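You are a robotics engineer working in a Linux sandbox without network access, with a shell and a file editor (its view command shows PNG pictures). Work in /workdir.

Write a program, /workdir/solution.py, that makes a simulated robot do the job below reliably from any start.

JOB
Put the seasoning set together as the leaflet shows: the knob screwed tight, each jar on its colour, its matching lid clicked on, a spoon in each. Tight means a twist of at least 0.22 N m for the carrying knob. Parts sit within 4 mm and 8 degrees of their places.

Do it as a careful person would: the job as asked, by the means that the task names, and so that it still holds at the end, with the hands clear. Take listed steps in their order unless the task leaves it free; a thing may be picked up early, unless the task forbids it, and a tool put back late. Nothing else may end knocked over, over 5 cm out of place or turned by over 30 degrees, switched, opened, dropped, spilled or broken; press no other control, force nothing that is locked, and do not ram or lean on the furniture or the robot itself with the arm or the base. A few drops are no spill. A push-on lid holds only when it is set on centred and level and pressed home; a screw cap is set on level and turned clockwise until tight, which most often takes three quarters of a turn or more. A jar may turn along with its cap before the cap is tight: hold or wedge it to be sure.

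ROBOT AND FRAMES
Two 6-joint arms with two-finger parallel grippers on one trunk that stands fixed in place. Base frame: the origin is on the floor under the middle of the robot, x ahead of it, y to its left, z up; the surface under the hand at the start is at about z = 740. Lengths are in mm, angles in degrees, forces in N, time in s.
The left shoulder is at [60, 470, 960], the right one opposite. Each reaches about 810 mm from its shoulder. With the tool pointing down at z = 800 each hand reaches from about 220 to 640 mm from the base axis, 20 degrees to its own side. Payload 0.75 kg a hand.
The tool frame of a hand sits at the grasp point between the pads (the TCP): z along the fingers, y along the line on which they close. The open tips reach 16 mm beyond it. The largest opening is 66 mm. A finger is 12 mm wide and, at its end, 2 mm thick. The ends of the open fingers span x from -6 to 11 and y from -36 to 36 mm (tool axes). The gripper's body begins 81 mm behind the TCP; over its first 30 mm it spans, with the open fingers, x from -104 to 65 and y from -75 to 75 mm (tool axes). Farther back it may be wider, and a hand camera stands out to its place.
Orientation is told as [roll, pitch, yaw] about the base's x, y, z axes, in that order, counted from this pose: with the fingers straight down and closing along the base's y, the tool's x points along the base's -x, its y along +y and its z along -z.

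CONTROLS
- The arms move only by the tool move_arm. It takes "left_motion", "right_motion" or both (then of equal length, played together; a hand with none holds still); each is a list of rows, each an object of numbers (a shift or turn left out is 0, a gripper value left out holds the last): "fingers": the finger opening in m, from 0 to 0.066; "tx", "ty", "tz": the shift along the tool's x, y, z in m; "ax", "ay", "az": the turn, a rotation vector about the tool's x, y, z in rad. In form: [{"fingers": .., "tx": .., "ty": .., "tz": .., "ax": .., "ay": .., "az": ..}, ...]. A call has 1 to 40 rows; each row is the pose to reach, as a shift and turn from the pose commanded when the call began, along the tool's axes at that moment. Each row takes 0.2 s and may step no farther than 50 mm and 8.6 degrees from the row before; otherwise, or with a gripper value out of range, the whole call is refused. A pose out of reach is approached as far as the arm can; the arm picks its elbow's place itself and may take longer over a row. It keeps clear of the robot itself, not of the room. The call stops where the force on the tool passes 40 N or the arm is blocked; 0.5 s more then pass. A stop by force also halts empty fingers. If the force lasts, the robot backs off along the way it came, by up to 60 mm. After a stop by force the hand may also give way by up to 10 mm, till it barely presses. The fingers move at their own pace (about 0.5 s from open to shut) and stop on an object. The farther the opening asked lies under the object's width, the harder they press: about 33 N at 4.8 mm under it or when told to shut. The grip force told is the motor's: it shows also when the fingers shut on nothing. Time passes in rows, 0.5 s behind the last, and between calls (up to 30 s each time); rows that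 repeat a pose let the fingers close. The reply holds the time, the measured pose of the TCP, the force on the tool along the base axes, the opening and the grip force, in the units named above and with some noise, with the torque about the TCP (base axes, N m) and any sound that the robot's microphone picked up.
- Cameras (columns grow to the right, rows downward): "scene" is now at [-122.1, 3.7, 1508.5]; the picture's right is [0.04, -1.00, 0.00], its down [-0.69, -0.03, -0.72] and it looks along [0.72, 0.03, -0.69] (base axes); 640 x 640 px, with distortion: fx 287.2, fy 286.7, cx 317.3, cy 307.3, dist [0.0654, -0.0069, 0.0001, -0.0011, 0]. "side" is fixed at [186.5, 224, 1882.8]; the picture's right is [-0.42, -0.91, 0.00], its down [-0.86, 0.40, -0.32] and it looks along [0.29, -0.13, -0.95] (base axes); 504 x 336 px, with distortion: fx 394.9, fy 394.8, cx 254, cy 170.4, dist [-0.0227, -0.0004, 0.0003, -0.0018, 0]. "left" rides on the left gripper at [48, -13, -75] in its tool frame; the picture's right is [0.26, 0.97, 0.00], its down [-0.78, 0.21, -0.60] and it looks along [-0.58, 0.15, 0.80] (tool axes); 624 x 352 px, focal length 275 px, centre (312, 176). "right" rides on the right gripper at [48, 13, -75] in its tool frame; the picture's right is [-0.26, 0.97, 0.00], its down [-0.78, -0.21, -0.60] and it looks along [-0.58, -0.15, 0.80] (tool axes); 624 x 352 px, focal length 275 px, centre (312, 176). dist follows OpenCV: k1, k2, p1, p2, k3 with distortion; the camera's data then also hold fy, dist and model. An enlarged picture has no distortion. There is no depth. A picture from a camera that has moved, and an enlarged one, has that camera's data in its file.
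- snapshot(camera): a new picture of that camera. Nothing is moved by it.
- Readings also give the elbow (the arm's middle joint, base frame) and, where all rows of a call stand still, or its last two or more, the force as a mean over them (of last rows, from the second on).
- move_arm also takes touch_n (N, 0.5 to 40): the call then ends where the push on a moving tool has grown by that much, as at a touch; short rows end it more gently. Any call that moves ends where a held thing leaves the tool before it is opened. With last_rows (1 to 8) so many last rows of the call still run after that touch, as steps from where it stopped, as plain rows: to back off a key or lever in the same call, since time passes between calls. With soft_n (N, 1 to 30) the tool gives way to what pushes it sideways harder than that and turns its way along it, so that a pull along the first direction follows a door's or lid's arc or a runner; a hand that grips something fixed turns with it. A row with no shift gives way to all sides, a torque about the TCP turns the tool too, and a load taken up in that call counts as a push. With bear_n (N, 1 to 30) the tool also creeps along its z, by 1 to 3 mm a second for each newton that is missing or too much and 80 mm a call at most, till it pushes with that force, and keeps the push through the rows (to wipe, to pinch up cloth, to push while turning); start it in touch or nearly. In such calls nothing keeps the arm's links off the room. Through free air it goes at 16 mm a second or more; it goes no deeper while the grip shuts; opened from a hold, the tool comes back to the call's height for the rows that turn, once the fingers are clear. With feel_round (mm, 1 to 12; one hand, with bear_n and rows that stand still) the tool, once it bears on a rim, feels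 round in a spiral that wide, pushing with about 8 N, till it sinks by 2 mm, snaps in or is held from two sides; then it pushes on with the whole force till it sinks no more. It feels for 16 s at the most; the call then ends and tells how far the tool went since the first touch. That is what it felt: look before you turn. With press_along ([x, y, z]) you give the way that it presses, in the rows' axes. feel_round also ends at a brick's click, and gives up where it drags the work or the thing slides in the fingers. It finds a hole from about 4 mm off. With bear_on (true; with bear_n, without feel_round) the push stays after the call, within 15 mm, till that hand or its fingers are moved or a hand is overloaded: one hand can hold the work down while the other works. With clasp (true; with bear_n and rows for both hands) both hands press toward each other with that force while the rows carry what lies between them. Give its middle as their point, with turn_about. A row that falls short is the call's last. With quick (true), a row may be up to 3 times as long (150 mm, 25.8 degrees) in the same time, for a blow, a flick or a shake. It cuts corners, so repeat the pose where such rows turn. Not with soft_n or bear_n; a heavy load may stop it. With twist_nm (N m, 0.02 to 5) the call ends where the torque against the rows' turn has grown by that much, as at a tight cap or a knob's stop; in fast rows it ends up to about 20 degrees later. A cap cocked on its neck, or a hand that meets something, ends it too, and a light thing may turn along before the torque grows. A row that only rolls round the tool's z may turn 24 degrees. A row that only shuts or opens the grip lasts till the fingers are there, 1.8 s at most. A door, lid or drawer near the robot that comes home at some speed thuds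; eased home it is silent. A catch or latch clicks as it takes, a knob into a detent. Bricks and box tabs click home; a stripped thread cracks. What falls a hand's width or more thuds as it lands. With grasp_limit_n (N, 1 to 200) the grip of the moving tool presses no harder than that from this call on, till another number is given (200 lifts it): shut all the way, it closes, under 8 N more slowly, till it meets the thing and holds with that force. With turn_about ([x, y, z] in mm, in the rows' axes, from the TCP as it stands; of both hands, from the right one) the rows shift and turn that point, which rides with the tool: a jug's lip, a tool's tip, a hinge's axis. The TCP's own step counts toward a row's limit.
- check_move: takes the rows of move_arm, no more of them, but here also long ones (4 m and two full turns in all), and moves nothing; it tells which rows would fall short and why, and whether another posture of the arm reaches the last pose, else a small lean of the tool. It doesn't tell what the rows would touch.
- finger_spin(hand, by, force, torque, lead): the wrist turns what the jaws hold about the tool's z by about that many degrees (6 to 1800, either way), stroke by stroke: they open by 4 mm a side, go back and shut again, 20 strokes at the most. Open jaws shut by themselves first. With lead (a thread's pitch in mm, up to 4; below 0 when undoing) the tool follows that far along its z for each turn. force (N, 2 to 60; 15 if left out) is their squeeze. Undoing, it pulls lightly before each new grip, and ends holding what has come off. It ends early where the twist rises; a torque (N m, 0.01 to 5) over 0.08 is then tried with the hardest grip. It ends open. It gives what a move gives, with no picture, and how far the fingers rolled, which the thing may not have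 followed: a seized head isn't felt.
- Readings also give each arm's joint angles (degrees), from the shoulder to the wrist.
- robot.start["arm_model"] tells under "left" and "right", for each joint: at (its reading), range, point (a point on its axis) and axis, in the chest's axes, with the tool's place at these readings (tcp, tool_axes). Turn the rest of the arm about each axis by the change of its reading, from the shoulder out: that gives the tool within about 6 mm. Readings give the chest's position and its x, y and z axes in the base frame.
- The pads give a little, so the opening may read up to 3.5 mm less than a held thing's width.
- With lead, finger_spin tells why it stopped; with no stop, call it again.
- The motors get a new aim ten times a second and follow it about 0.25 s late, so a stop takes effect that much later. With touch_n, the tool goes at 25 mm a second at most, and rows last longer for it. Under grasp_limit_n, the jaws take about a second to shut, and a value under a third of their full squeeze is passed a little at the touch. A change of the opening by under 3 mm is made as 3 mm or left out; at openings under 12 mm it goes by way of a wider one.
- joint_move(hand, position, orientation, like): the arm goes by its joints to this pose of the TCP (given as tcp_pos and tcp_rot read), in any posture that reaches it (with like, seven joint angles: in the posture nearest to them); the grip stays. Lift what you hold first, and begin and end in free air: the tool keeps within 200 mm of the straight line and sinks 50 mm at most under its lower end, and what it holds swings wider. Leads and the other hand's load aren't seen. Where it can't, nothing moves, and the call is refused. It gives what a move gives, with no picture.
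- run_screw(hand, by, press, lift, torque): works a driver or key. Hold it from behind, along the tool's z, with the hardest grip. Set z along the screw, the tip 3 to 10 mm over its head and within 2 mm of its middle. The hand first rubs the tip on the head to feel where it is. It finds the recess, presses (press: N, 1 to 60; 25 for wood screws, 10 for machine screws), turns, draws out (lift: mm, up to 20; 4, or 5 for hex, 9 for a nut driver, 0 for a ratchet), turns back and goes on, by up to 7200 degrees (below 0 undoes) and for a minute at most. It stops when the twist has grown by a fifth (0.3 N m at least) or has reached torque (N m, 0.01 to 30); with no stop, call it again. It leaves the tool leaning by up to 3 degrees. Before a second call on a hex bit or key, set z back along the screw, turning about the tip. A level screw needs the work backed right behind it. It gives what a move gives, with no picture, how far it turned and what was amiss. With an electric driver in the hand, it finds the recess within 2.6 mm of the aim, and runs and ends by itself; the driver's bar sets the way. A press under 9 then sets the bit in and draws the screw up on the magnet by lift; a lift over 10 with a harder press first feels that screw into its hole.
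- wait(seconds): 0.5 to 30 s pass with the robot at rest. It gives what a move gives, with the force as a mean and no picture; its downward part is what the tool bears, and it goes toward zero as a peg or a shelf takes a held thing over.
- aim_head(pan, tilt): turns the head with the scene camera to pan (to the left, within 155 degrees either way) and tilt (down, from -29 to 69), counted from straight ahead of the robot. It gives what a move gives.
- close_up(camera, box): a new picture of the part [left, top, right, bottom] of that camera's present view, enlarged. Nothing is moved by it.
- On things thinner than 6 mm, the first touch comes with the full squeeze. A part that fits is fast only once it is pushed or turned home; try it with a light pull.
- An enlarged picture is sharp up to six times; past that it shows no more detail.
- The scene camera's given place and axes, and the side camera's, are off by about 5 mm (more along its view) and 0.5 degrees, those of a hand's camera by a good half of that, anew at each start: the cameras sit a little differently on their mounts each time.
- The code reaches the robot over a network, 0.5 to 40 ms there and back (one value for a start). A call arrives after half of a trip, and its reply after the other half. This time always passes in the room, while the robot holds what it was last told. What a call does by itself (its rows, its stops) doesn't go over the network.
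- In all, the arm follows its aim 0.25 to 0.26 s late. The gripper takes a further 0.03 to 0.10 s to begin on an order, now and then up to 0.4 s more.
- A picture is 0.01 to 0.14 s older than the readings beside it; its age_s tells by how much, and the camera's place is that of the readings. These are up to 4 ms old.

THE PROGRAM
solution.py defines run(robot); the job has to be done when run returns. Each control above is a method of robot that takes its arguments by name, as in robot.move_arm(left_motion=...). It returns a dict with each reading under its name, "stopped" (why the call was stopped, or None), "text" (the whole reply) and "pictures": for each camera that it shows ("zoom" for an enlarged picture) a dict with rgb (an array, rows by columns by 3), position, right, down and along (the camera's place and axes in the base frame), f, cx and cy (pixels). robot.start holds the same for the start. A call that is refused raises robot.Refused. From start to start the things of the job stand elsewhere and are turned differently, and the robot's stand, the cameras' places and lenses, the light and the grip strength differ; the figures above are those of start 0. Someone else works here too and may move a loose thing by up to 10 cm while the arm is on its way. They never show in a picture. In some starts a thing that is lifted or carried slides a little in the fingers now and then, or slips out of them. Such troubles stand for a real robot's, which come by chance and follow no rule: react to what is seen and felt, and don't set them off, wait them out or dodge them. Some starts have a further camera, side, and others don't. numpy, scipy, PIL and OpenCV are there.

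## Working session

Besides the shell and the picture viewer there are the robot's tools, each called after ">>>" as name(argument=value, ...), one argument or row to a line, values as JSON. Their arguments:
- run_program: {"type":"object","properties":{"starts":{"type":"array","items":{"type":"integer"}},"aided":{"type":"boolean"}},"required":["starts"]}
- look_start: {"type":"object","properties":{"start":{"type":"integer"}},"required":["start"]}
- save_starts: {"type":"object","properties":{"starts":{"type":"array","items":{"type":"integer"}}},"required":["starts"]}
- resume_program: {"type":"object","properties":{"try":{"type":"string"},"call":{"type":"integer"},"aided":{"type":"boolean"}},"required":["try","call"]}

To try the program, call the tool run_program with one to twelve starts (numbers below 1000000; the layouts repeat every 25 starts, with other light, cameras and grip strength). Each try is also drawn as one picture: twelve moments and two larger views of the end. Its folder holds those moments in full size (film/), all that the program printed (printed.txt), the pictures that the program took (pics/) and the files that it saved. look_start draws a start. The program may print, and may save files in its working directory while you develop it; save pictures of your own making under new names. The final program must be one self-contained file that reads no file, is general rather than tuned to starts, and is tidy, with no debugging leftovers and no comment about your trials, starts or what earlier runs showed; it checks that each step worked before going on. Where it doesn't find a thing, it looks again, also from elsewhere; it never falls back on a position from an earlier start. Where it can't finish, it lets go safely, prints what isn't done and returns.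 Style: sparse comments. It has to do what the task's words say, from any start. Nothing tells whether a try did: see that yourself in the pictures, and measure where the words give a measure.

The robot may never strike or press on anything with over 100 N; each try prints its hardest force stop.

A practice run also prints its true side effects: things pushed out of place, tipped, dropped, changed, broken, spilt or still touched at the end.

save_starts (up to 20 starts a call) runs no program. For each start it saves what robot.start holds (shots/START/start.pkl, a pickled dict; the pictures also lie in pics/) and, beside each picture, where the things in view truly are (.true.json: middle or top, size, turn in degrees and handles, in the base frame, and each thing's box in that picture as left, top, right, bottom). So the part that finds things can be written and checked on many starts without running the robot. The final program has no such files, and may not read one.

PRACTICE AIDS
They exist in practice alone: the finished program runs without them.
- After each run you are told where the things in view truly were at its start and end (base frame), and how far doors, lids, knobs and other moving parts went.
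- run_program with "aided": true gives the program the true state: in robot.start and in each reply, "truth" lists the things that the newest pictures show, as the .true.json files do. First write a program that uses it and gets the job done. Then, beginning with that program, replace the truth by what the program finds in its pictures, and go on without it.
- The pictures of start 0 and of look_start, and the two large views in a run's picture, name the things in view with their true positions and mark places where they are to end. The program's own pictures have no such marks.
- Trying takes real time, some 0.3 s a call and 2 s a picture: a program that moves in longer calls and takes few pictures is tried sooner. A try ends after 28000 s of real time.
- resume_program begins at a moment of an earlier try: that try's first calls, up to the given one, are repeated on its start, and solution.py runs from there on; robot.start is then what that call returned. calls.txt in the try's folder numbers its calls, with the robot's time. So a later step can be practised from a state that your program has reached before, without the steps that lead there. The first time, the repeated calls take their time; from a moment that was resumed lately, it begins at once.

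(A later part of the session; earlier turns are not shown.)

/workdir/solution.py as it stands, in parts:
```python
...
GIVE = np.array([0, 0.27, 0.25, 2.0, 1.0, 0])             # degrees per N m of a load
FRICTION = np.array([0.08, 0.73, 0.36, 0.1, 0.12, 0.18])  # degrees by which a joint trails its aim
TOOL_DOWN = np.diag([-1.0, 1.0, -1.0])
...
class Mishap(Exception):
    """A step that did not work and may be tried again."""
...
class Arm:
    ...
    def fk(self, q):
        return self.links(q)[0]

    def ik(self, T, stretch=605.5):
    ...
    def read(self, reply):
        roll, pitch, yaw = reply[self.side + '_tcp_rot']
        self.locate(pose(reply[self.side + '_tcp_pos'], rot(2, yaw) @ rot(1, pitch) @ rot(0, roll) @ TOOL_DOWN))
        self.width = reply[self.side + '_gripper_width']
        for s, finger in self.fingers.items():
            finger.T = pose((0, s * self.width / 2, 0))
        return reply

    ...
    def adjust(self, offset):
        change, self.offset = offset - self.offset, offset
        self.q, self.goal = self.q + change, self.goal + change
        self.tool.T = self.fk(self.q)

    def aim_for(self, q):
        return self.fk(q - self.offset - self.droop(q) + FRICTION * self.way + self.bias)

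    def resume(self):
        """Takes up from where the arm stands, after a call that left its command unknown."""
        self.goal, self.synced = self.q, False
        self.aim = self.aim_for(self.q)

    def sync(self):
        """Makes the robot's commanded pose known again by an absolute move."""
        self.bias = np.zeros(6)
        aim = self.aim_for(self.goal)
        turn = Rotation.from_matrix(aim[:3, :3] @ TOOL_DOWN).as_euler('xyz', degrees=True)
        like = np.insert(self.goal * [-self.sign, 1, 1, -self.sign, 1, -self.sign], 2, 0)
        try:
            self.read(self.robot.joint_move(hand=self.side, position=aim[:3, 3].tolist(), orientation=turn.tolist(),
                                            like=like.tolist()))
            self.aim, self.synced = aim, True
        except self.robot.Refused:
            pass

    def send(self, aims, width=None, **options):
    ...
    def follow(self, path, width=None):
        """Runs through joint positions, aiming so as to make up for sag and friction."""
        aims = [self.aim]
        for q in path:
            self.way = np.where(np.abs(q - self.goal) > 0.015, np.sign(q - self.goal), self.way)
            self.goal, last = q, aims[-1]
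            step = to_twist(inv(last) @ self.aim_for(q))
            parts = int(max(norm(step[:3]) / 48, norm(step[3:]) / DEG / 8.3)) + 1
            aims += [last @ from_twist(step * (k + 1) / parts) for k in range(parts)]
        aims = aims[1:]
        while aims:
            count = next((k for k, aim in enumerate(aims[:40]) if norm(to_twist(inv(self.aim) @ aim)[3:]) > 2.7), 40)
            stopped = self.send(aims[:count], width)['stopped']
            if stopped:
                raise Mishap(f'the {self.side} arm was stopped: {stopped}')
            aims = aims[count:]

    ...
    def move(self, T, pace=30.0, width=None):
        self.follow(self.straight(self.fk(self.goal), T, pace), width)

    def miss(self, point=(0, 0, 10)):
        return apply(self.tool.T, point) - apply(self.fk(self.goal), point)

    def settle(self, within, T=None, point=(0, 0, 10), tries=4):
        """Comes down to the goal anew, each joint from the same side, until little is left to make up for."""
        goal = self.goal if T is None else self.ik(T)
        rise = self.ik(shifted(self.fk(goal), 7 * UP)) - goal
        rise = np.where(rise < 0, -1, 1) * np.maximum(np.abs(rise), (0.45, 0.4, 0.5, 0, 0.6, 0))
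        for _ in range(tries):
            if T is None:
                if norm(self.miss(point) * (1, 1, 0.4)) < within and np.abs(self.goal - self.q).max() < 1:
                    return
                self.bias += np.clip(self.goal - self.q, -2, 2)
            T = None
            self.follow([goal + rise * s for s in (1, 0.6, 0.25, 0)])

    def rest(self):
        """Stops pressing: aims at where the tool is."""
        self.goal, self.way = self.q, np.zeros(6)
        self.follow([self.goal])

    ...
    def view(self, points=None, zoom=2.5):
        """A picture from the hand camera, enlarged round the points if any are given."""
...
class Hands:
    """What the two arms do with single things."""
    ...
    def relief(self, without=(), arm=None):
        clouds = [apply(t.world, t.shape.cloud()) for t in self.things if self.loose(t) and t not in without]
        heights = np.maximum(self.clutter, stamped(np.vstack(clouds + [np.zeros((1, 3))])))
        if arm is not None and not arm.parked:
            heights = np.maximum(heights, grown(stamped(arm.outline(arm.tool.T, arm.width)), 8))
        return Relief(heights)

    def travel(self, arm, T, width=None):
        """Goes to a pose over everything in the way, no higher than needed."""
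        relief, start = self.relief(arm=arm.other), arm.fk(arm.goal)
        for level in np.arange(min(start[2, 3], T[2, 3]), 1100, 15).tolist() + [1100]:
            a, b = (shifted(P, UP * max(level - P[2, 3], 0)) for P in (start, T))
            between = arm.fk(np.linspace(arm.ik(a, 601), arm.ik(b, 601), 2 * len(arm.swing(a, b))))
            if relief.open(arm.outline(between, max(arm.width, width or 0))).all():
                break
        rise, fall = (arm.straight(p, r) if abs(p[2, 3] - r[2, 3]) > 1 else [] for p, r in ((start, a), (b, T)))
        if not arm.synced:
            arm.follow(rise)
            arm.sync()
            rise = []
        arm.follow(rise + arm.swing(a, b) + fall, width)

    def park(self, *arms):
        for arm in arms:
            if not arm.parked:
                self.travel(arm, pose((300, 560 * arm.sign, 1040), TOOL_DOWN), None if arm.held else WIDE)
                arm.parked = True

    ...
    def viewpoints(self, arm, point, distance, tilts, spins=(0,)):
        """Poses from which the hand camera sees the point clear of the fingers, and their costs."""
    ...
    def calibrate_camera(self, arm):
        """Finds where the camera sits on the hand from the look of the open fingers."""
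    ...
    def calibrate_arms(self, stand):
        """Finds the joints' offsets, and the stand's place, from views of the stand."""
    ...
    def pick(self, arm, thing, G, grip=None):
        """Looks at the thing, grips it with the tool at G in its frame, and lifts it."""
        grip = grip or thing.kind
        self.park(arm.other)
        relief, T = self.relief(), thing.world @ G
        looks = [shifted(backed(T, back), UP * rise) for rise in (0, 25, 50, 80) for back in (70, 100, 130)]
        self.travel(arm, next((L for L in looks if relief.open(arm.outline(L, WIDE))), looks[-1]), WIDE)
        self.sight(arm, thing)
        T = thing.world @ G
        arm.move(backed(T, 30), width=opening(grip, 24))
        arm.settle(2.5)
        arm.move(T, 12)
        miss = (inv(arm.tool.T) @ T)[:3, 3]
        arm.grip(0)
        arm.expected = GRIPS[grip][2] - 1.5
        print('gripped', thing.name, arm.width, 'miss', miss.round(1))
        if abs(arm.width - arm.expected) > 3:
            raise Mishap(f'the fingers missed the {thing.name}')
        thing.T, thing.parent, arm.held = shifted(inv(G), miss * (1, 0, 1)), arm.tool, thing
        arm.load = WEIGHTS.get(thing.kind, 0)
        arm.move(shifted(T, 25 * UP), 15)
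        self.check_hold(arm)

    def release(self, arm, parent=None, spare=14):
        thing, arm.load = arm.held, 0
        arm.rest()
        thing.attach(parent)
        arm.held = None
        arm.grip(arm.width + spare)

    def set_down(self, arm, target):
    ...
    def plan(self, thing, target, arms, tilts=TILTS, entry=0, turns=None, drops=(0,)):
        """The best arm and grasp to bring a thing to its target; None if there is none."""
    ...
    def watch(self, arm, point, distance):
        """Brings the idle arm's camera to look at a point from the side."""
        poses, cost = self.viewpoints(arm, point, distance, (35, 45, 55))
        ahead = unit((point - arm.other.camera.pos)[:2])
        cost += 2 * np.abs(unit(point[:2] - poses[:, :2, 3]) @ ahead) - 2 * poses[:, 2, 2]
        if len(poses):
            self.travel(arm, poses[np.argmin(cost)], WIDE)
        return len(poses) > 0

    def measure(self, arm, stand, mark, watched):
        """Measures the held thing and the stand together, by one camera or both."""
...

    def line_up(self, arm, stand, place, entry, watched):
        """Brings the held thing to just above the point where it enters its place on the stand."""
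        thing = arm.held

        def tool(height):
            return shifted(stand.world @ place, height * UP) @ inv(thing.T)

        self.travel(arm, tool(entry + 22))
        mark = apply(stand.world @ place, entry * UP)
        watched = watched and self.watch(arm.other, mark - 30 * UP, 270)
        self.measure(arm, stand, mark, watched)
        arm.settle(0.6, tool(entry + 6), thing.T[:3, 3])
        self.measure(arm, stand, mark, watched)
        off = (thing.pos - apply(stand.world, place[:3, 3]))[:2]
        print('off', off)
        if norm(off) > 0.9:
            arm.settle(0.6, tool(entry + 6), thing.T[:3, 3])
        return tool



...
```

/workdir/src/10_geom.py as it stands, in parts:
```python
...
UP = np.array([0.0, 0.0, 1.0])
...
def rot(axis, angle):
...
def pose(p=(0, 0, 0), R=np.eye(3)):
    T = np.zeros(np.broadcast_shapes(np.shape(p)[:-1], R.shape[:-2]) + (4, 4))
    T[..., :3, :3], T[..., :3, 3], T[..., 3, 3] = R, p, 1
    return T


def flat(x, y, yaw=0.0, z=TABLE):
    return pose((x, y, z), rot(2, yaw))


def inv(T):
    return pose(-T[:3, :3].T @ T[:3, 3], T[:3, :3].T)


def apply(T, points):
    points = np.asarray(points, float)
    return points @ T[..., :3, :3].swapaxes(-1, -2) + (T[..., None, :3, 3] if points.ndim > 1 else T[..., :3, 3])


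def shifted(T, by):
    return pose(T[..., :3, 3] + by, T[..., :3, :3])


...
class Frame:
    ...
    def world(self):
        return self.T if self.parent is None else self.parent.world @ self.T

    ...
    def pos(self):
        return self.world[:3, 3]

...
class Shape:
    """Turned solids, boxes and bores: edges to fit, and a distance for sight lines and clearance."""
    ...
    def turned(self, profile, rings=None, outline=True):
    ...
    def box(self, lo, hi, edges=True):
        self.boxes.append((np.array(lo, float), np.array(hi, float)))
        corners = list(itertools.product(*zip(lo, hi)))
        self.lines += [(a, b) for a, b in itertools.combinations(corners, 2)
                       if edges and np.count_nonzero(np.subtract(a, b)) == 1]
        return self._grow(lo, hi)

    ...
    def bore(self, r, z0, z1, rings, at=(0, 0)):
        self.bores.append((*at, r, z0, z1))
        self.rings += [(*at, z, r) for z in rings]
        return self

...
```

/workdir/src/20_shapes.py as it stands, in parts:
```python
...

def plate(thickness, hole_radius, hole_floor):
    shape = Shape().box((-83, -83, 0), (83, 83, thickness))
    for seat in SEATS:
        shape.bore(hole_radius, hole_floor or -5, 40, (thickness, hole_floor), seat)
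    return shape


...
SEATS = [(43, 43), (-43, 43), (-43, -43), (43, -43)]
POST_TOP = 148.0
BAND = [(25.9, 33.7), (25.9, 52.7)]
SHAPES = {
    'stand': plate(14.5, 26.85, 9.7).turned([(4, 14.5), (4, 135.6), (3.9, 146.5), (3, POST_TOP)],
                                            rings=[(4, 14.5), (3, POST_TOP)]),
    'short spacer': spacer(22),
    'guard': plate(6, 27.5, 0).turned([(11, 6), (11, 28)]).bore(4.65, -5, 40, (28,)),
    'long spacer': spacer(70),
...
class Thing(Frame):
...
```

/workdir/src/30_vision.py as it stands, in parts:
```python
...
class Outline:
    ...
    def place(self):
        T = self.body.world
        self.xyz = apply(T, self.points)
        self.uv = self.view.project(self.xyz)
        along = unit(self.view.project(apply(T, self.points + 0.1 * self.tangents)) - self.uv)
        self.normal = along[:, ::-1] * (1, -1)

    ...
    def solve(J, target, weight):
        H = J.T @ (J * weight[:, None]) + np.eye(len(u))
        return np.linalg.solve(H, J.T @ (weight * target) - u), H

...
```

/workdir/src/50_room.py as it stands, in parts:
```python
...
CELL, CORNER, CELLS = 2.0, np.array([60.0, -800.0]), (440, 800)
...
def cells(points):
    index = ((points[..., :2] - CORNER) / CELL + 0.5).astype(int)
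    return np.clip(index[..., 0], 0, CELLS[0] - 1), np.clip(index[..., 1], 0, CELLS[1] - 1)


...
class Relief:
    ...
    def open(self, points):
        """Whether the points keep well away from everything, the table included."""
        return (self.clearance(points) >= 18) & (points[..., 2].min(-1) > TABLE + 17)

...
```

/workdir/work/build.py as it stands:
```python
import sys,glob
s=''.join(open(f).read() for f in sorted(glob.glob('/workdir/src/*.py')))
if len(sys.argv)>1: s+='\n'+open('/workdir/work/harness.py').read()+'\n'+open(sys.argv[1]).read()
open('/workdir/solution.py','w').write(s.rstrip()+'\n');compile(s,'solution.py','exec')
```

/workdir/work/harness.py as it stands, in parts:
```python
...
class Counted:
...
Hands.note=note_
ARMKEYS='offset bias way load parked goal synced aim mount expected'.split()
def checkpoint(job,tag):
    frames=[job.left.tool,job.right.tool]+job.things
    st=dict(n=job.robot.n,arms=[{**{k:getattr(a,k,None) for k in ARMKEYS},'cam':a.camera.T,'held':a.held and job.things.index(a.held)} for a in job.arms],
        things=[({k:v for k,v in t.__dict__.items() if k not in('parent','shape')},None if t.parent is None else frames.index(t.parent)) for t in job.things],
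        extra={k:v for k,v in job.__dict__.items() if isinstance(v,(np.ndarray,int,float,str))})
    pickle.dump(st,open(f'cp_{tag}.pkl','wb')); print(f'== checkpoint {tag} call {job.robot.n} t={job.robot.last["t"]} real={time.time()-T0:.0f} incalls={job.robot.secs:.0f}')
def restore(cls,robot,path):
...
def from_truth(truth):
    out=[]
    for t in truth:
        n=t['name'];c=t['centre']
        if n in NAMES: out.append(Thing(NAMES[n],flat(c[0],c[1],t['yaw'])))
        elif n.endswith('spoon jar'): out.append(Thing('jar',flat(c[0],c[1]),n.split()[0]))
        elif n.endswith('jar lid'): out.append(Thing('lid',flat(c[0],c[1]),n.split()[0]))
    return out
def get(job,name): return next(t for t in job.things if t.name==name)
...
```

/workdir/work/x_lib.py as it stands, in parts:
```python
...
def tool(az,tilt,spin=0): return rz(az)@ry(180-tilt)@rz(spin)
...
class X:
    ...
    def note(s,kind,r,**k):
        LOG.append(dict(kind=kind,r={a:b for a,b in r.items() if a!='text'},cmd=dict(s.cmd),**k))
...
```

```bash
cd /workdir && cat > work/e4.py <<'E'
def experiment(robot):
    job=restore(Hands,robot,'/workdir/runs/013_start0/cp_short.pkl');a=job.left;r=job.robot;r.n=153
    for x in job.arms: x.resume();x.parked=False
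    print(a.tool.T[:3,3])
    down=a.tool.T[:3,:3].T@-UP
    rep=r.move_arm(left_motion=[{}]*3,bear_n=8,feel_round=4,press_along=down.tolist());print(rep['text'][:600]);a.read(rep)
    print(a.tool.T[:3,3])
    v=job.right.view();job.note('after',v,[])
E
python3 work/build.py work/e4.py
```

```text
(no output)
```

>>> resume_program(
  try="013_start0",
  call=153,
  aided=true,
)

```text
start 0: the program ran to its end; ended at 230 s after 2 calls; force stops 0; side effects: cruet guard is still touched; picture: runs/015_start0/film.png
truly, at the start (base frame, mm): seasoning stand base middle [511.0, -15.0, 815.0], turned -89.0 degrees; short spacer middle [308.0, -146.0, 751.0], turned -127.0 degrees; jar guard middle [517.0, 187.0, 754.0], turned -4.0 degrees; long spacer middle [343.0, -76.0, 775.0], turned 94.0 degrees; red spoon jar middle [432.0, -365.0, 775.0], turned 132.0 degrees; stopper spoon middle [563.0, 540.0, 755.0], turned -12.0 degrees; yellow spoon jar middle [343.0, 2.0, 775.0], turned 177.0 degrees; stopper spoon middle [420.0, 459.0, 756.0], turned 104.0 degrees; green spoon jar middle [683.0, -83.0, 775.0], turned -24.0 degrees; stopper spoon middle [633.0, 348.0, 756.0], turned -24.0 degrees; blue spoon jar middle [622.0, -203.0, 775.0], turned -167.0 degrees; stopper spoon middle [675.0, 294.0, 755.0], turned -111.0 degrees; carrying knob middle [375.0, 78.0, 756.0], turned -19.0 degrees; red jar lid middle [525.0, -178.0, 747.0], turned 104.0 degrees; yellow jar lid middle [331.0, -388.0, 747.0], turned -106.0 degrees; green jar lid middle [637.0, -342.0, 747.0], turned 119.0 degrees
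truly, at the end (base frame, mm): seasoning stand base middle [403.0, -79.0, 815.0], turned -130.0 degrees; short spacer middle [403.0, -79.0, 769.0], turned -124.0 degrees; jar guard middle [402.0, -84.0, 904.0], turned -43.0 degrees; long spacer middle [288.0, -243.0, 775.0], turned 75.0 degrees; red spoon jar middle [432.0, -365.0, 775.0], turned 132.0 degrees; stopper spoon middle [563.0, 540.0, 755.0], turned -12.0 degrees; yellow spoon jar middle [541.0, -368.0, 775.0], turned 131.0 degrees; stopper spoon middle [420.0, 459.0, 756.0], turned 104.0 degrees; green spoon jar middle [683.0, -83.0, 775.0], turned -24.0 degrees; stopper spoon middle [633.0, 348.0, 756.0], turned -24.0 degrees; blue spoon jar middle [622.0, -203.0, 775.0], turned -167.0 degrees; stopper spoon middle [675.0, 294.0, 755.0], turned -111.0 degrees; carrying knob middle [466.0, -460.0, 756.0], turned -23.0 degrees; red jar lid middle [525.0, -178.0, 747.0], turned 104.0 degrees; yellow jar lid middle [331.0, -388.0, 747.0], turned -106.0 degrees; green jar lid middle [637.0, -342.0, 747.0], turned 119.0 degrees
[400.   -82.1  916.77]
t: 229.7
left_tcp_pos: [403.8, -80.2, 922.5]
left_tcp_rot: [-2.8, -31.4, -63.8]
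left_ft_force: [-8.5, 12.3, 10.5]
left_mean force: [0.15, -0.79, 9.95]
left_ft_torque: [0.06, -0.18, 0.01]
left_gripper_width: 19.6
left_finger_force: 33.1
left_joint angles: [55.9, 43.5, 0.0, 54.9, 8.8, 51.1, -12.4]
left_elbow: [200.1, 263.1, 1137.0]
right_tcp_pos: [304.8, -170.9, 979.0]
right_tcp_rot: [2.7, -34.3, 41.2]
right_ft_force: [0.1, 0.1, 1.1]
right_mean force: [-0.39, -0.86, 1.53]
right_ft_torque: [-0.07, 0.04, -0.02]
right_gripper_width: 65.9
right_finger_force: 0.1
right_joint angles: [52.6, -11.2, 0.0
[401.2  -82.53 915.81]
[155] after []
```

```bash
cd /workdir && cat > work/e2.py <<'E'
def experiment(robot):
    job=restore(Hands,robot,'/workdir/runs/009_start0/cp_clear.pkl');a=job.right;r=job.robot
    job.travel(a,pose((380,-100,920),rot(2,49)@TOOL_DOWN));a.sync()
    out=open('out.txt','w')
    Rr=rot(2,49);qa=a.ik(a.aim);q0=a.q-a.offset
    def show(tag):
        q=a.q-a.offset
        print(f'{tag:4s}{r.last["t"]:6.1f}','aim-q',qa-q,'q',q-q0,'p',((a.fk(q)[:3,3]-a.fk(q0)[:3,3])@Rr).round(1),file=out,flush=True)
    def jm(aim):
        turn = Rotation.from_matrix(aim[:3, :3] @ TOOL_DOWN).as_euler('xyz', degrees=True)
        a.read(r.joint_move(hand='right',position=aim[:3,3].tolist(),orientation=turn.tolist()));a.aim=aim
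    show('s')
    for j,d,n in((0,.12,5),(4,.2,5),(2,.3,4),(1,.6,3)):
        for s in(1,-1):
            for k in range(n):
                qa[j]+=s*d;jm(a.fk(qa));show(f'{j+1}{"+" if s>0 else "-"}')
    for k in range(3):
        qa[1]+=1.2;a.send([a.fk(qa-(0,.6,0,0,0,0)),a.fk(qa)]);show('row')
    print(r.last['text'][:200])
E
python3 work/build.py work/e2.py
```

```text
(no output)
```

>>> resume_program(
  try="009_start0",
  call=99,
)

```text
start 0: the program ran to its end; ended at 169 s after 39 calls; force stops 0; side effects: none; picture: runs/016_start0/film.png
truly, at the start (base frame, mm): seasoning stand base middle [511.0, -15.0, 815.0], turned -89.0 degrees; short spacer middle [308.0, -146.0, 751.0], turned -127.0 degrees; jar guard middle [517.0, 187.0, 754.0], turned -4.0 degrees; long spacer middle [343.0, -76.0, 775.0], turned 94.0 degrees; red spoon jar middle [432.0, -365.0, 775.0], turned 132.0 degrees; stopper spoon middle [563.0, 540.0, 755.0], turned -12.0 degrees; yellow spoon jar middle [343.0, 2.0, 775.0], turned 177.0 degrees; stopper spoon middle [420.0, 459.0, 756.0], turned 104.0 degrees; green spoon jar middle [683.0, -83.0, 775.0], turned -24.0 degrees; stopper spoon middle [633.0, 348.0, 756.0], turned -24.0 degrees; blue spoon jar middle [622.0, -203.0, 775.0], turned -167.0 degrees; stopper spoon middle [675.0, 294.0, 755.0], turned -111.0 degrees; carrying knob middle [375.0, 78.0, 756.0], turned -19.0 degrees; red jar lid middle [525.0, -178.0, 747.0], turned 104.0 degrees; yellow jar lid middle [331.0, -388.0, 747.0], turned -106.0 degrees; green jar lid middle [637.0, -342.0, 747.0], turned 119.0 degrees
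truly, at the end (base frame, mm): seasoning stand base middle [511.0, -15.0, 815.0], turned -89.0 degrees; short spacer middle [490.0, -281.0, 751.0], turned -158.0 degrees; jar guard middle [517.0, 187.0, 754.0], turned -4.0 degrees; long spacer middle [288.0, -243.0, 775.0], turned 75.0 degrees; red spoon jar middle [432.0, -365.0, 775.0], turned 132.0 degrees; stopper spoon middle [563.0, 540.0, 755.0], turned -12.0 degrees; yellow spoon jar middle [541.0, -368.0, 775.0], turned 131.0 degrees; stopper spoon middle [420.0, 459.0, 756.0], turned 104.0 degrees; green spoon jar middle [683.0, -83.0, 775.0], turned -24.0 degrees; stopper spoon middle [633.0, 348.0, 756.0], turned -24.0 degrees; blue spoon jar middle [622.0, -203.0, 775.0], turned -167.0 degrees; stopper spoon middle [675.0, 294.0, 755.0], turned -111.0 degrees; carrying knob middle [466.0, -460.0, 756.0], turned -23.0 degrees; red jar lid middle [525.0, -178.0, 747.0], turned 104.0 degrees; yellow jar lid middle [331.0, -388.0, 747.0], turned -106.0 degrees; green jar lid middle [637.0, -342.0, 747.0], turned 119.0 degrees
t: 169.1
left_tcp_pos: [297.6, 551.0, 1042.5]
left_tcp_rot: [-2.3, -2.0, -0.3]
left_ft_force: [0.4, 0.6, -1.1]
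left_ft_torque: [-0.01, 0.04, -0.04]
left_gripper_width: 65.9
left_finger_force: 0.1
left
```

```bash
cd /workdir && cat runs/016_start0/out.txt | tr -s ' '
```

```text
s 141.7 aim-q [-0.15 -0.3 -1.05 0.03 0.24 -0.12] q [0. 0. 0. 0. 0. 0.] p [0. 0. 0.]
1+ 142.4 aim-q [-0.03 -0.3 -0.95 0.03 0.14 -0.12] q [-0. 0. -0.1 -0. 0.1 0. ] p [ 0.1 -0. 0.5]
1+ 143.2 aim-q [ 0.1 -0.39 -0.87 0.03 0.06 -0.12] q [-0. 0.09 -0.18 0. 0.18 0. ] p [ 0.1 -0. 0.1]
1+ 143.9 aim-q [ 0.22 -0.42 -0.83 0.03 0.04 -0.12] q [-0. 0.12 -0.22 0. 0.2 0. ] p [ 0.3 -0. 0.1]
1+ 144.6 aim-q [ 0.15 -0.39 -0.82 0.03 0.1 -0.11] q [ 0.18 0.09 -0.23 -0. 0.14 -0.02] p [0.5 1.5 0.4]
1+ 145.3 aim-q [ 0.18 -0.32 -0.94 0.04 0.25 -0.09] q [ 0.27 0.02 -0.11 -0. -0.01 -0.03] p [0.5 2.3 0.4]
1- 146.0 aim-q [ 0.04 -0.33 -0.91 0.04 0.24 -0.12] q [ 0.3 0.03 -0.14 -0. 0. -0. ] p [0.6 2.5 0.4]
1- 146.7 aim-q [-0.08 -0.34 -0.92 0.03 0.25 -0.02] q [ 0.3 0.04 -0.13 -0. -0.01 -0.1 ] p [0.6 2.5 0.3]
1- 147.4 aim-q [-0.18 -0.36 -0.9 0.03 0.24 0.11] q [ 0.27 0.05 -0.15 -0. 0. -0.23] p [0.7 2.3 0.3]
1- 148.2 aim-q [-0.01 -0.39 -0.84 -0.17 0.22 0.15] q [-0.02 0.09 -0.21 0.2 0.02 -0.27] p [0.9 0.5 0.3]
1- 148.9 aim-q [ 0.04 -0.42 -0.76 -0.17 0.17 0.12] q [-0.19 0.12 -0.29 0.2 0.07 -0.24] p [ 1.1 -0.9 0.5]
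5+ 149.6 aim-q [ 0.07 -0.44 -0.71 -0.18 -0.06 0.13] q [-0.22 0.13 -0.34 0.21 0.51 -0.25] p [-0.2 -1.1 0.6]
5+ 150.3 aim-q [ 0.06 -0.45 -0.68 -0.18 0.13 0.12] q [-0.21 0.15 -0.36 0.21 0.52 -0.25] p [-0.1 -1.1 0.6]
5+ 151.0 aim-q [ 0.06 -0.46 -0.7 -0.18 0.34 0.13] q [-0.21 0.15 -0.35 0.21 0.5 -0.25] p [-0.1 -1.1 0.5]
5+ 151.8 aim-q [ 0.08 -0.49 -0.68 -0.19 0.26 0.14] q [-0.23 0.19 -0.37 0.22 0.78 -0.26] p [-1.1 -1.2 0.3]
5+ 152.5 aim-q [ 0.06 -0.5 -0.65 -0.09 0.13 0.08] q [-0.2 0.19 -0.4 0.12 1.11 -0.2 ] p [-2.1 -1.3 0.4]
5- 153.2 aim-q [ 0.05 -0.45 -0.72 -0.09 -0.04 0.07] q [-0.19 0.15 -0.33 0.12 1.08 -0.19] p [-2.3 -1.2 0.4]
5- 153.9 aim-q [ 0.05 -0.51 -0.62 -0.09 -0.27 0.07] q [-0.2 0.21 -0.43 0.12 1.12 -0.19] p [-2. -1.2 0.4]
5- 154.6 aim-q [ 0.03 -0.56 -0.44 -0.08 -0.41 0.05] q [-0.18 0.26 -0.61 0.12 1.05 -0.17] p [-0.9 -1.1 0.9]
5- 155.3 aim-q [ 0.1 -0.58 -0.43 -0.18 -0.2 0.16] q [-0.25 0.28 -0.62 0.21 0.64 -0.28] p [ 0.5 -1.4 0.8]
5- 156.1 aim-q [ 0.06 -0.66 -0.3 -0.17 -0.25 0.13] q [-0.21 0.36 -0.75 0.21 0.49 -0.25] p [ 1.6 -1.1 0.8]
3+ 156.8 aim-q [ 0.07 -0.65 -0.37 -0.18 0.11 0.14] q [-0.22 0.35 -0.38 0.21 0.13 -0.26] p [ 1.1 -1.1 -1. ]
3+ 157.5 aim-q [ 0.02 -0.65 -0.08 -0.08 0.02 0.06] q [-0.17 0.35 -0.37 0.11 0.22 -0.19] p [ 0.8 -1. -1.1]
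3+ 158.2 aim-q [ 0.05 -0.6 -0.24 -0.09 0.13 0.1 ] q [-0.2 0.3 0.09 0.12 0.11 -0.22] p [-1. -1.3 -3. ]
3+ 159.0 aim-q [ 0.04 -0.65 -0.32 -0.1 0.25 0.1 ] q [-0.19 0.35 0.47 0.13 -0.01 -0.22] p [-2.4 -1.2 -5.3]
3- 159.7 aim-q [ 0.03 -0.63 -0.65 -0.1 -0.13 0.08] q [-0.18 0.33 0.5 0.14 0.37 -0.2 ] p [-3.9 -1. -5.3]
3- 160.4 aim-q [ 0.04 -0.62 -0.65 -0.1 -0.14 0.08] q [-0.18 0.32 0.2 0.13 0.38 -0.2 ] p [-2.5 -1.1 -3.7]
3- 161.2 aim-q [ 0.04 -0.7 -0.5 -0.09 -0.31 0.08] q [-0.18 0.4 -0.25 0.12 0.55 -0.2 ] p [-1. -1.1 -2.1]
3- 161.9 aim-q [ 0.08 -0.7 -0.72 0.12 -0.2 0.07] q [-0.22 0.4 -0.33 -0.09 0.44 -0.19] p [-0.2 -2.2 -1.7]
2+ 162.6 aim-q [ 0.03 -0.25 -0.71 0.02 -0.14 -0.05] q [-0.17 0.55 -0.34 0.02 0.38 -0.07] p [-0.1 -1.4 -3. ]
2+ 163.3 aim-q [ 0.04 -0.24 -0.73 0. 0.07 -0.03] q [-0.19 1.14 -0.32 0.03 0.18 -0.09] p [ 0.1 -1.5 -8.1]
2+ 164.1 aim-q [ 0.01 -0.03 -0.71 -0. 0.33 -0.05] q [-0.16 1.53 -0.34 0.04 -0.09 -0.07] p [ 0.8 -1.3 -11.3]
2- 164.8 aim-q [ 0.03 -0.77 -0.64 -0.02 -0.1 -0.04] q [-0.18 1.67 -0.41 0.05 0.34 -0.08] p [ -0.4 -1.3 -12.1]
2- 165.5 aim-q [ 0.03 -1.32 -0.7 -0.01 0.01 -0.04] q [-0.18 1.62 -0.35 0.05 0.23 -0.08] p [ -0.3 -1.3 -12. ]
2- 166.2 aim-q [ 0.02 -1.76 -0.67 -0. 0.32 -0.04] q [-0.17 1.46 -0.38 0.03 -0.08 -0.08] p [ 1. -1.3 -10.5]
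row 167.2 aim-q [ 0.02 -0.57 -0.64 -0. 0.3 -0.05] q [-0.16 1.47 -0.41 0.03 -0.05 -0.07] p [ 1.1 -1.3 -10.4]
row 168.2 aim-q [ 0.04 -0.34 -0.51 -0.03 0.04 -0.03] q [-0.18 2.44 -0.54 0.06 0.2 -0.1 ] p [ -0. -1.3 -18. ]
row 169.1 aim-q [ 0.01 -0.17 -0.67 0.04 0.24 -0.06] q [-0.16 3.47 -0.37 -0.01 0.01 -0.06] p [ -1.2 -1.3 -27.6]
```

```bash
cd /workdir && python3 - <<'E'
s=open('src/40_arm.py').read()
a=s.index('    def settle(');b=s.index('    def rest(')
s=s[:a]+'''    def trim(self, point=(0, 0, 10), gain=0.7):
        """Lets waist, shoulder and wrist make up, in the next move, for what the point now misses."""
        joints = [0, 1, 4]
        nudged = apply(self.fk(self.goal + np.eye(6)[joints]), point) - apply(self.fk(self.goal), point)
        change = np.linalg.solve(nudged @ nudged.T + 0.3 * np.eye(3), nudged @ -self.miss(point))
        self.bias[joints] += np.clip(gain * change, -1.5, 1.5)

'''+s[b:]
s=s.replace('''            self.way = np.where(np.abs(q - self.goal) > 0.015, np.sign(q - self.goal), self.way)
            self.goal, last = q, aims[-1]
''','''            change = q + self.bias - self.wish
            self.way = np.where(np.abs(change) > 0.015, np.sign(change), self.way)
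            self.goal, self.wish, last = q, q + self.bias, aims[-1]
''')
s=s.replace('''        self.goal, self.synced = self.q, False
        self.aim = self.aim_for(self.q)
''','''        self.goal, self.wish, self.synced = self.q, self.q + self.bias, False
        self.aim = self.aim_for(self.q)
''')
s=s.replace('''        self.bias = np.zeros(6)
        aim = self.aim_for(self.goal)
''','''        aim = self.aim_for(self.goal)
''')
s=s.replace("self.q, self.goal = self.q + change, self.goal + change","self.q, self.goal, self.wish = self.q + change, self.goal + change, self.wish + change")
s=s.replace("self.goal, self.way = self.q, np.zeros(6)","self.goal, self.wish, self.way = self.q, self.q + self.bias, np.zeros(6)")
s=s.replace("FRICTION = np.array([0.08, 0.73, 0.36, 0.1, 0.12, 0.18])","FRICTION = np.array([0.13, 0.65, 0.33, 0.1, 0.15, 0.18])")
open('src/40_arm.py','w').write(s)
s=open('src/70_hands.py').read()
s=s.replace("        arm.settle(2.5)\n","        arm.trim()\n")
s=s.replace('''        rise, fall = (arm.straight''','''        arm.bias = np.zeros(6)
        rise, fall = (arm.straight''')
a=s.index('    def line_up(')
s=s[:a]+'''    def enter(self, arm, stand, place, entry, watched, depth=9):
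        """Lowers the held thing into the opening of its place on the stand; tries again where it catches."""
        thing = arm.held

        def tool(height):
            return shifted(stand.world @ place, height * UP) @ inv(thing.T)

        self.travel(arm, tool(entry + 24))
        mark = apply(stand.world @ place, entry * UP)
        watched = watched and self.watch(arm.other, mark - 20 * UP, 270)
        for aside in ((0, 0), (0, 0), (1, 0), (-1, 0), (0, 1), (0, -1)):
            aside = rot(2, arm.q[0]) @ (*aside, 0)
            self.measure(arm, stand, mark, watched)
            for height in (15, 9, 4.5):
                arm.move(shifted(tool(entry + height), aside), 4)
                print('stage', height, arm.miss(thing.T[:3, 3]).round(1))
                arm.trim(thing.T[:3, 3], 0.8 if height > 10 else 0.6)
                if height == 9:
                    self.measure(arm, stand, mark, watched)
            arm.move(shifted(tool(entry - depth), aside), 3)
            print('in', arm.miss(thing.T[:3, 3]).round(1))
            if arm.miss(thing.T[:3, 3])[2] < 0.55 * depth:
                return tool
            arm.move(tool(entry + 24), 12)
        raise Mishap(f'the {thing.name} does not go in')


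'''
s=s.replace("poses, cost = self.viewpoints(arm, point, distance, (35, 45, 55))","poses, cost = self.viewpoints(arm, point, distance, (45, 55, 65))")
s=s.replace("- 2 * poses[:, 2, 2]","- 3 * poses[:, 2, 2]")
open('src/70_hands.py','w').write(s)
s=open('src/20_shapes.py').read()
s=s.replace('''def plate(thickness, hole_radius, hole_floor):
    shape = Shape().box((-83, -83, 0), (83, 83, thickness))
    for seat in SEATS:
        shape.bore(hole_radius, hole_floor or -5, 40, (thickness, hole_floor), seat)''','''def plate(bottom, top, hole_radius, hole_floor):
    shape = Shape().box((-83, -83, bottom), (83, 83, top))
    for seat in SEATS:
        shape.bore(hole_radius, hole_floor or -5, 40, (top, hole_floor), seat)''')
s=s.replace("POST_TOP = 148.0","PLATE_TOP, SEAT_FLOOR, POST_TOP = 17.5, 12.7, 150.0")
s=s.replace('''plate(14.5, 26.85, 9.7).turned([(4, 14.5), (4, 135.6), (3.9, 146.5), (3, POST_TOP)],
                                            rings=[(4, 14.5), (3, POST_TOP)]),''','''plate(3, PLATE_TOP, 26.85, SEAT_FLOOR)
    .turned([(4, PLATE_TOP), (4, POST_TOP - 1), (3, POST_TOP)], rings=[(4, PLATE_TOP), (3, POST_TOP)]),''')
s=s.replace("plate(6, 27.5, 0)","plate(0, 6, 27.5, 0)")
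open('src/20_shapes.py','w').write(s)
s=open('work/harness.py').read()
s=s.replace("goal synced","goal wish synced")
open('work/harness.py','w').write(s)
E
cat > work/e3.py <<'E'
def free_spot(job,thing,keep):
    rel=job.relief([thing]);d=cv2.distanceTransform((rel.heights==0).astype(np.uint8),cv2.DIST_L2,5)*CELL
    best=None
    for x in range(290,600,10):
        for y in range(-520,-150,10):
            r=np.hypot(x-60,y+470)
            if r>520 or r<260: continue
            c=min(d[cells(np.array([x,y,0.]))],np.hypot(x-keep[0],y-keep[1])-120,75)-.02*np.hypot(x-thing.pos[0],y-thing.pos[1])
            if best is None or c>best[0]: best=(c,x,y)
    return flat(*best[1:])
def thread(job,name,z,arms,turns=None):
    stand=get(job,'stand');t=get(job,name);place=flat(0,0,0,z);entry=POST_TOP-z
    p=job.plan(t,stand.world@place,arms,entry=entry,turns=turns,drops=(0,10,20,30,40,50));print(name,p.cost,p.arm.side,p.turn,p.drop,p.grasp[:3,2])
    a=p.arm;job.pick(a,t,p.grasp)
    tool=job.enter(a,stand,place@flat(0,0,p.turn,0),entry,True)
    a.move(tool(p.drop-2),20);print('down',a.miss(t.T[:3,3]))
    job.release(a,stand);t.T=place
    a.move(shifted(a.fk(a.goal),30*UP),15)
    job.park(a.other)
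def experiment(robot):
    job=Hands(Counted(robot));r=job.robot
    job.park(*job.arms)
    r.snapshot(camera='scene')
    job.things+=from_truth(r.truth)+[Thing('lid',flat(390,-270),'blue')]
    for a in job.arms: job.calibrate_camera(a)
    stand=get(job,'stand');job.calibrate_arms(stand)
    checkpoint(job,'cal')
    for n in('long spacer','short spacer','yellow jar','knob'):
        t=get(job,n);tg=free_spot(job,t,(400,-70));p=job.plan(t,tg,[job.right])
        job.pick(p.arm,t,p.grasp);job.set_down(p.arm,tg@flat(0,0,p.turn,0))
    a=job.right;tg=flat(400,-80,49-90)
    p=job.plan(stand,tg,[a],turns=(0,90,180,270))
    job.pick(a,stand,p.grasp);job.set_down(a,tg@flat(0,0,p.turn,0))
    checkpoint(job,'stand')
    thread(job,'short spacer',PLATE_TOP,job.arms);checkpoint(job,'short')
    thread(job,'guard',PLATE_TOP+22,job.arms,(0,90,180,270));checkpoint(job,'guard')
    thread(job,'long spacer',PLATE_TOP+50,job.arms);checkpoint(job,'long')
    t=get(job,'knob');z=PLATE_TOP+120;place=flat(0,0,0,z)
    p=job.plan(t,stand.world@place,[a],tilts=[0],entry=POST_TOP-z)
    job.pick(a,t,p.grasp@pose((3,0,0)));checkpoint(job,'knobheld')
    try: job.enter(a,stand,place@flat(0,0,p.turn,0),POST_TOP-z,True,depth=7)
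    finally: checkpoint(job,'knob')
E
sed -i 's/        for aside in ((0, 0), (0, 0), (1, 0), (-1, 0), (0, 1), (0, -1)):/        for aside in ((0, 0), (0, 0), (1, 0), (-1, 0), (0, 1), (0, -1)):/' src/70_hands.py; python3 work/build.py work/e3.py
```

```text
(no output)
```

>>> run_program(
  starts=[0],
  aided=true,
)

```text
start 0: the program ran to its end; ended at 159 s after 102 calls; force stops 0; side effects: none; picture: runs/017_start0/film.png
truly, at the start (base frame, mm): seasoning stand base middle [511.0, -15.0, 815.0], turned -89.0 degrees; short spacer middle [308.0, -146.0, 751.0], turned -127.0 degrees; jar guard middle [517.0, 187.0, 754.0], turned -4.0 degrees; long spacer middle [343.0, -76.0, 775.0], turned 94.0 degrees; red spoon jar middle [432.0, -365.0, 775.0], turned 132.0 degrees; stopper spoon middle [563.0, 540.0, 755.0], turned -12.0 degrees; yellow spoon jar middle [343.0, 2.0, 775.0], turned 177.0 degrees; stopper spoon middle [420.0, 459.0, 756.0], turned 104.0 degrees; green spoon jar middle [683.0, -83.0, 775.0], turned -24.0 degrees; stopper spoon middle [633.0, 348.0, 756.0], turned -24.0 degrees; blue spoon jar middle [622.0, -203.0, 775.0], turned -167.0 degrees; stopper spoon middle [675.0, 294.0, 755.0], turned -111.0 degrees; carrying knob middle [375.0, 78.0, 756.0], turned -19.0 degrees; red jar lid middle [525.0, -178.0, 747.0], turned 104.0 degrees; yellow jar lid middle [331.0, -388.0, 747.0], turned -106.0 degrees; green jar lid middle [637.0, -342.0, 747.0], turned 119.0 degrees
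truly, at the end (base frame, mm): seasoning stand base middle [401.0, -81.0, 815.0], turned -131.0 degrees; short spacer middle [489.0, -345.0, 751.0], turned -158.0 degrees; jar guard middle [517.0, 187.0, 754.0], turned -4.0 degrees; long spacer middle [287.0, -242.0, 775.0], turned 75.0 degrees; red spoon jar middle [432.0, -365.0, 775.0], turned 132.0 degrees; stopper spoon middle [563.0, 540.0, 755.0], turned -12.0 degrees; yellow spoon jar middle [539.0, -370.0, 775.0], turned 132.0 degrees; stopper spoon middle [420.0, 459.0, 756.0], turned 104.0 degrees; green spoon jar middle [683.0, -83.0, 775.0], turned -24.0 degrees; stopper spoon middle [633.0, 348.0, 756.0], turned -24.0 degrees; blue spoon jar middle [622.0, -203.0, 775.0], turned -167.0 degrees; stopper spoon middle [675.0, 294.0, 755.0], turned -111.0 degrees; carrying knob middle [469.0, -461.0, 756.0], turned -46.0 degrees; red jar lid middle [525.0, -178.0, 747.0], turned 104.0 degrees; yellow jar lid middle [331.0, -388.0, 747.0], turned -106.0 degrees; green jar lid middle [637.0, -342.0, 747.0], turned 119.0 degrees
[9] calibrate [0.85]
[11] calibrate [0.91]
[13] calibrate [0.92]
[15] calibrate [0.88]
[17] calibrate [0.92]
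[19] calibrate [0.92]
[22] calibrate [0.86]
[24] calibrate [0.92]
[26] calibrate [0.89]
[28] calibrate [0.91]
[30] calibrate [0.91]
[32] calibrate [0.95]
offsets [-1.1   0.44 -0.36  3.35  0.13 -1.77  0.79  0.44 -0.45 -1.79  0.15 -0.91 -1.28 -0.83 -0.05] misfit [1.3 1.7 1.4 1.3 1.7 1.2 0.6 0.6 0.6 0.8 0.4 0.6]
== checkpoint cal call 32 t=64.2 real=91 incalls=88
[34] sight long spacer [0.77]
gripped long spacer 16.3 miss [ 0.2 -0.1  0.4]
[40] hold long spacer [0.92] [-0.2  0.4  0.1  0.7  0.4 -0. ]
[47] sight short spacer [0.56]
gripped short spacer 16.6 miss [-0.2  1.4  0.3]
[53] hold short spacer [0.83] [-0.7  0.1  0.1  0.  -2.1  0. ]
[60] sight yellow jar [0.77]
gripped yellow jar 51.1 miss [-1.2  1.9  0.9]
[66] hold yellow jar [0.76] [ 0.3  0.3  0.8  0.1  0.  -0. ]
[73] sight knob [0.84]
gripped knob 32.6 miss [ 0.2 -1.2  0.5]
[79] hold knob [0.76] [ 0.1  0.  -0.2 -0.7  0.6 -0. ]
[86] sight stand [0.91]
gripped stand 7.0 miss [ 1.4 -1.3  1.8]
[92] hold stand [0.93] [ 0.7 -1.  -0.4 -0.5 -0.3 -0.1]
== checkpoint stand call 97 t=151.3 real=211 incalls=205
short spacer 4.646740673277975 right 52.5 20 [-0.24  0.24 -0.94]
[99] sight short spacer [0.64]
gripped short spacer 0.0 miss [-0.3 -0.7  0.7]
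Traceback (most recent call last):
  File "solution.py", line 1097, in run
    try: experiment(robot)
         ~~~~~~~~~~^^^^^^^
  File "solution.py", line 1135, in experiment
    thread(job,'short spacer',PLATE_TOP,job.arms);checkpoint(job,'short')
    ~~~~~~^^^^^^^^^^^^^^^^^^^^^^^^^^^^^^^^^^^^^^^
  File "solution.py", line 1114, in thread
    a=p.arm;job.pick(a,t,p.grasp)
            ~~~~~~~~^^^^^^^^^^^^^
  File "solution.py", line 931, in pick
    raise Mishap(f'the fingers missed the {thing.name}')
<run_path>.Mishap: the fingers missed the short spacer
```

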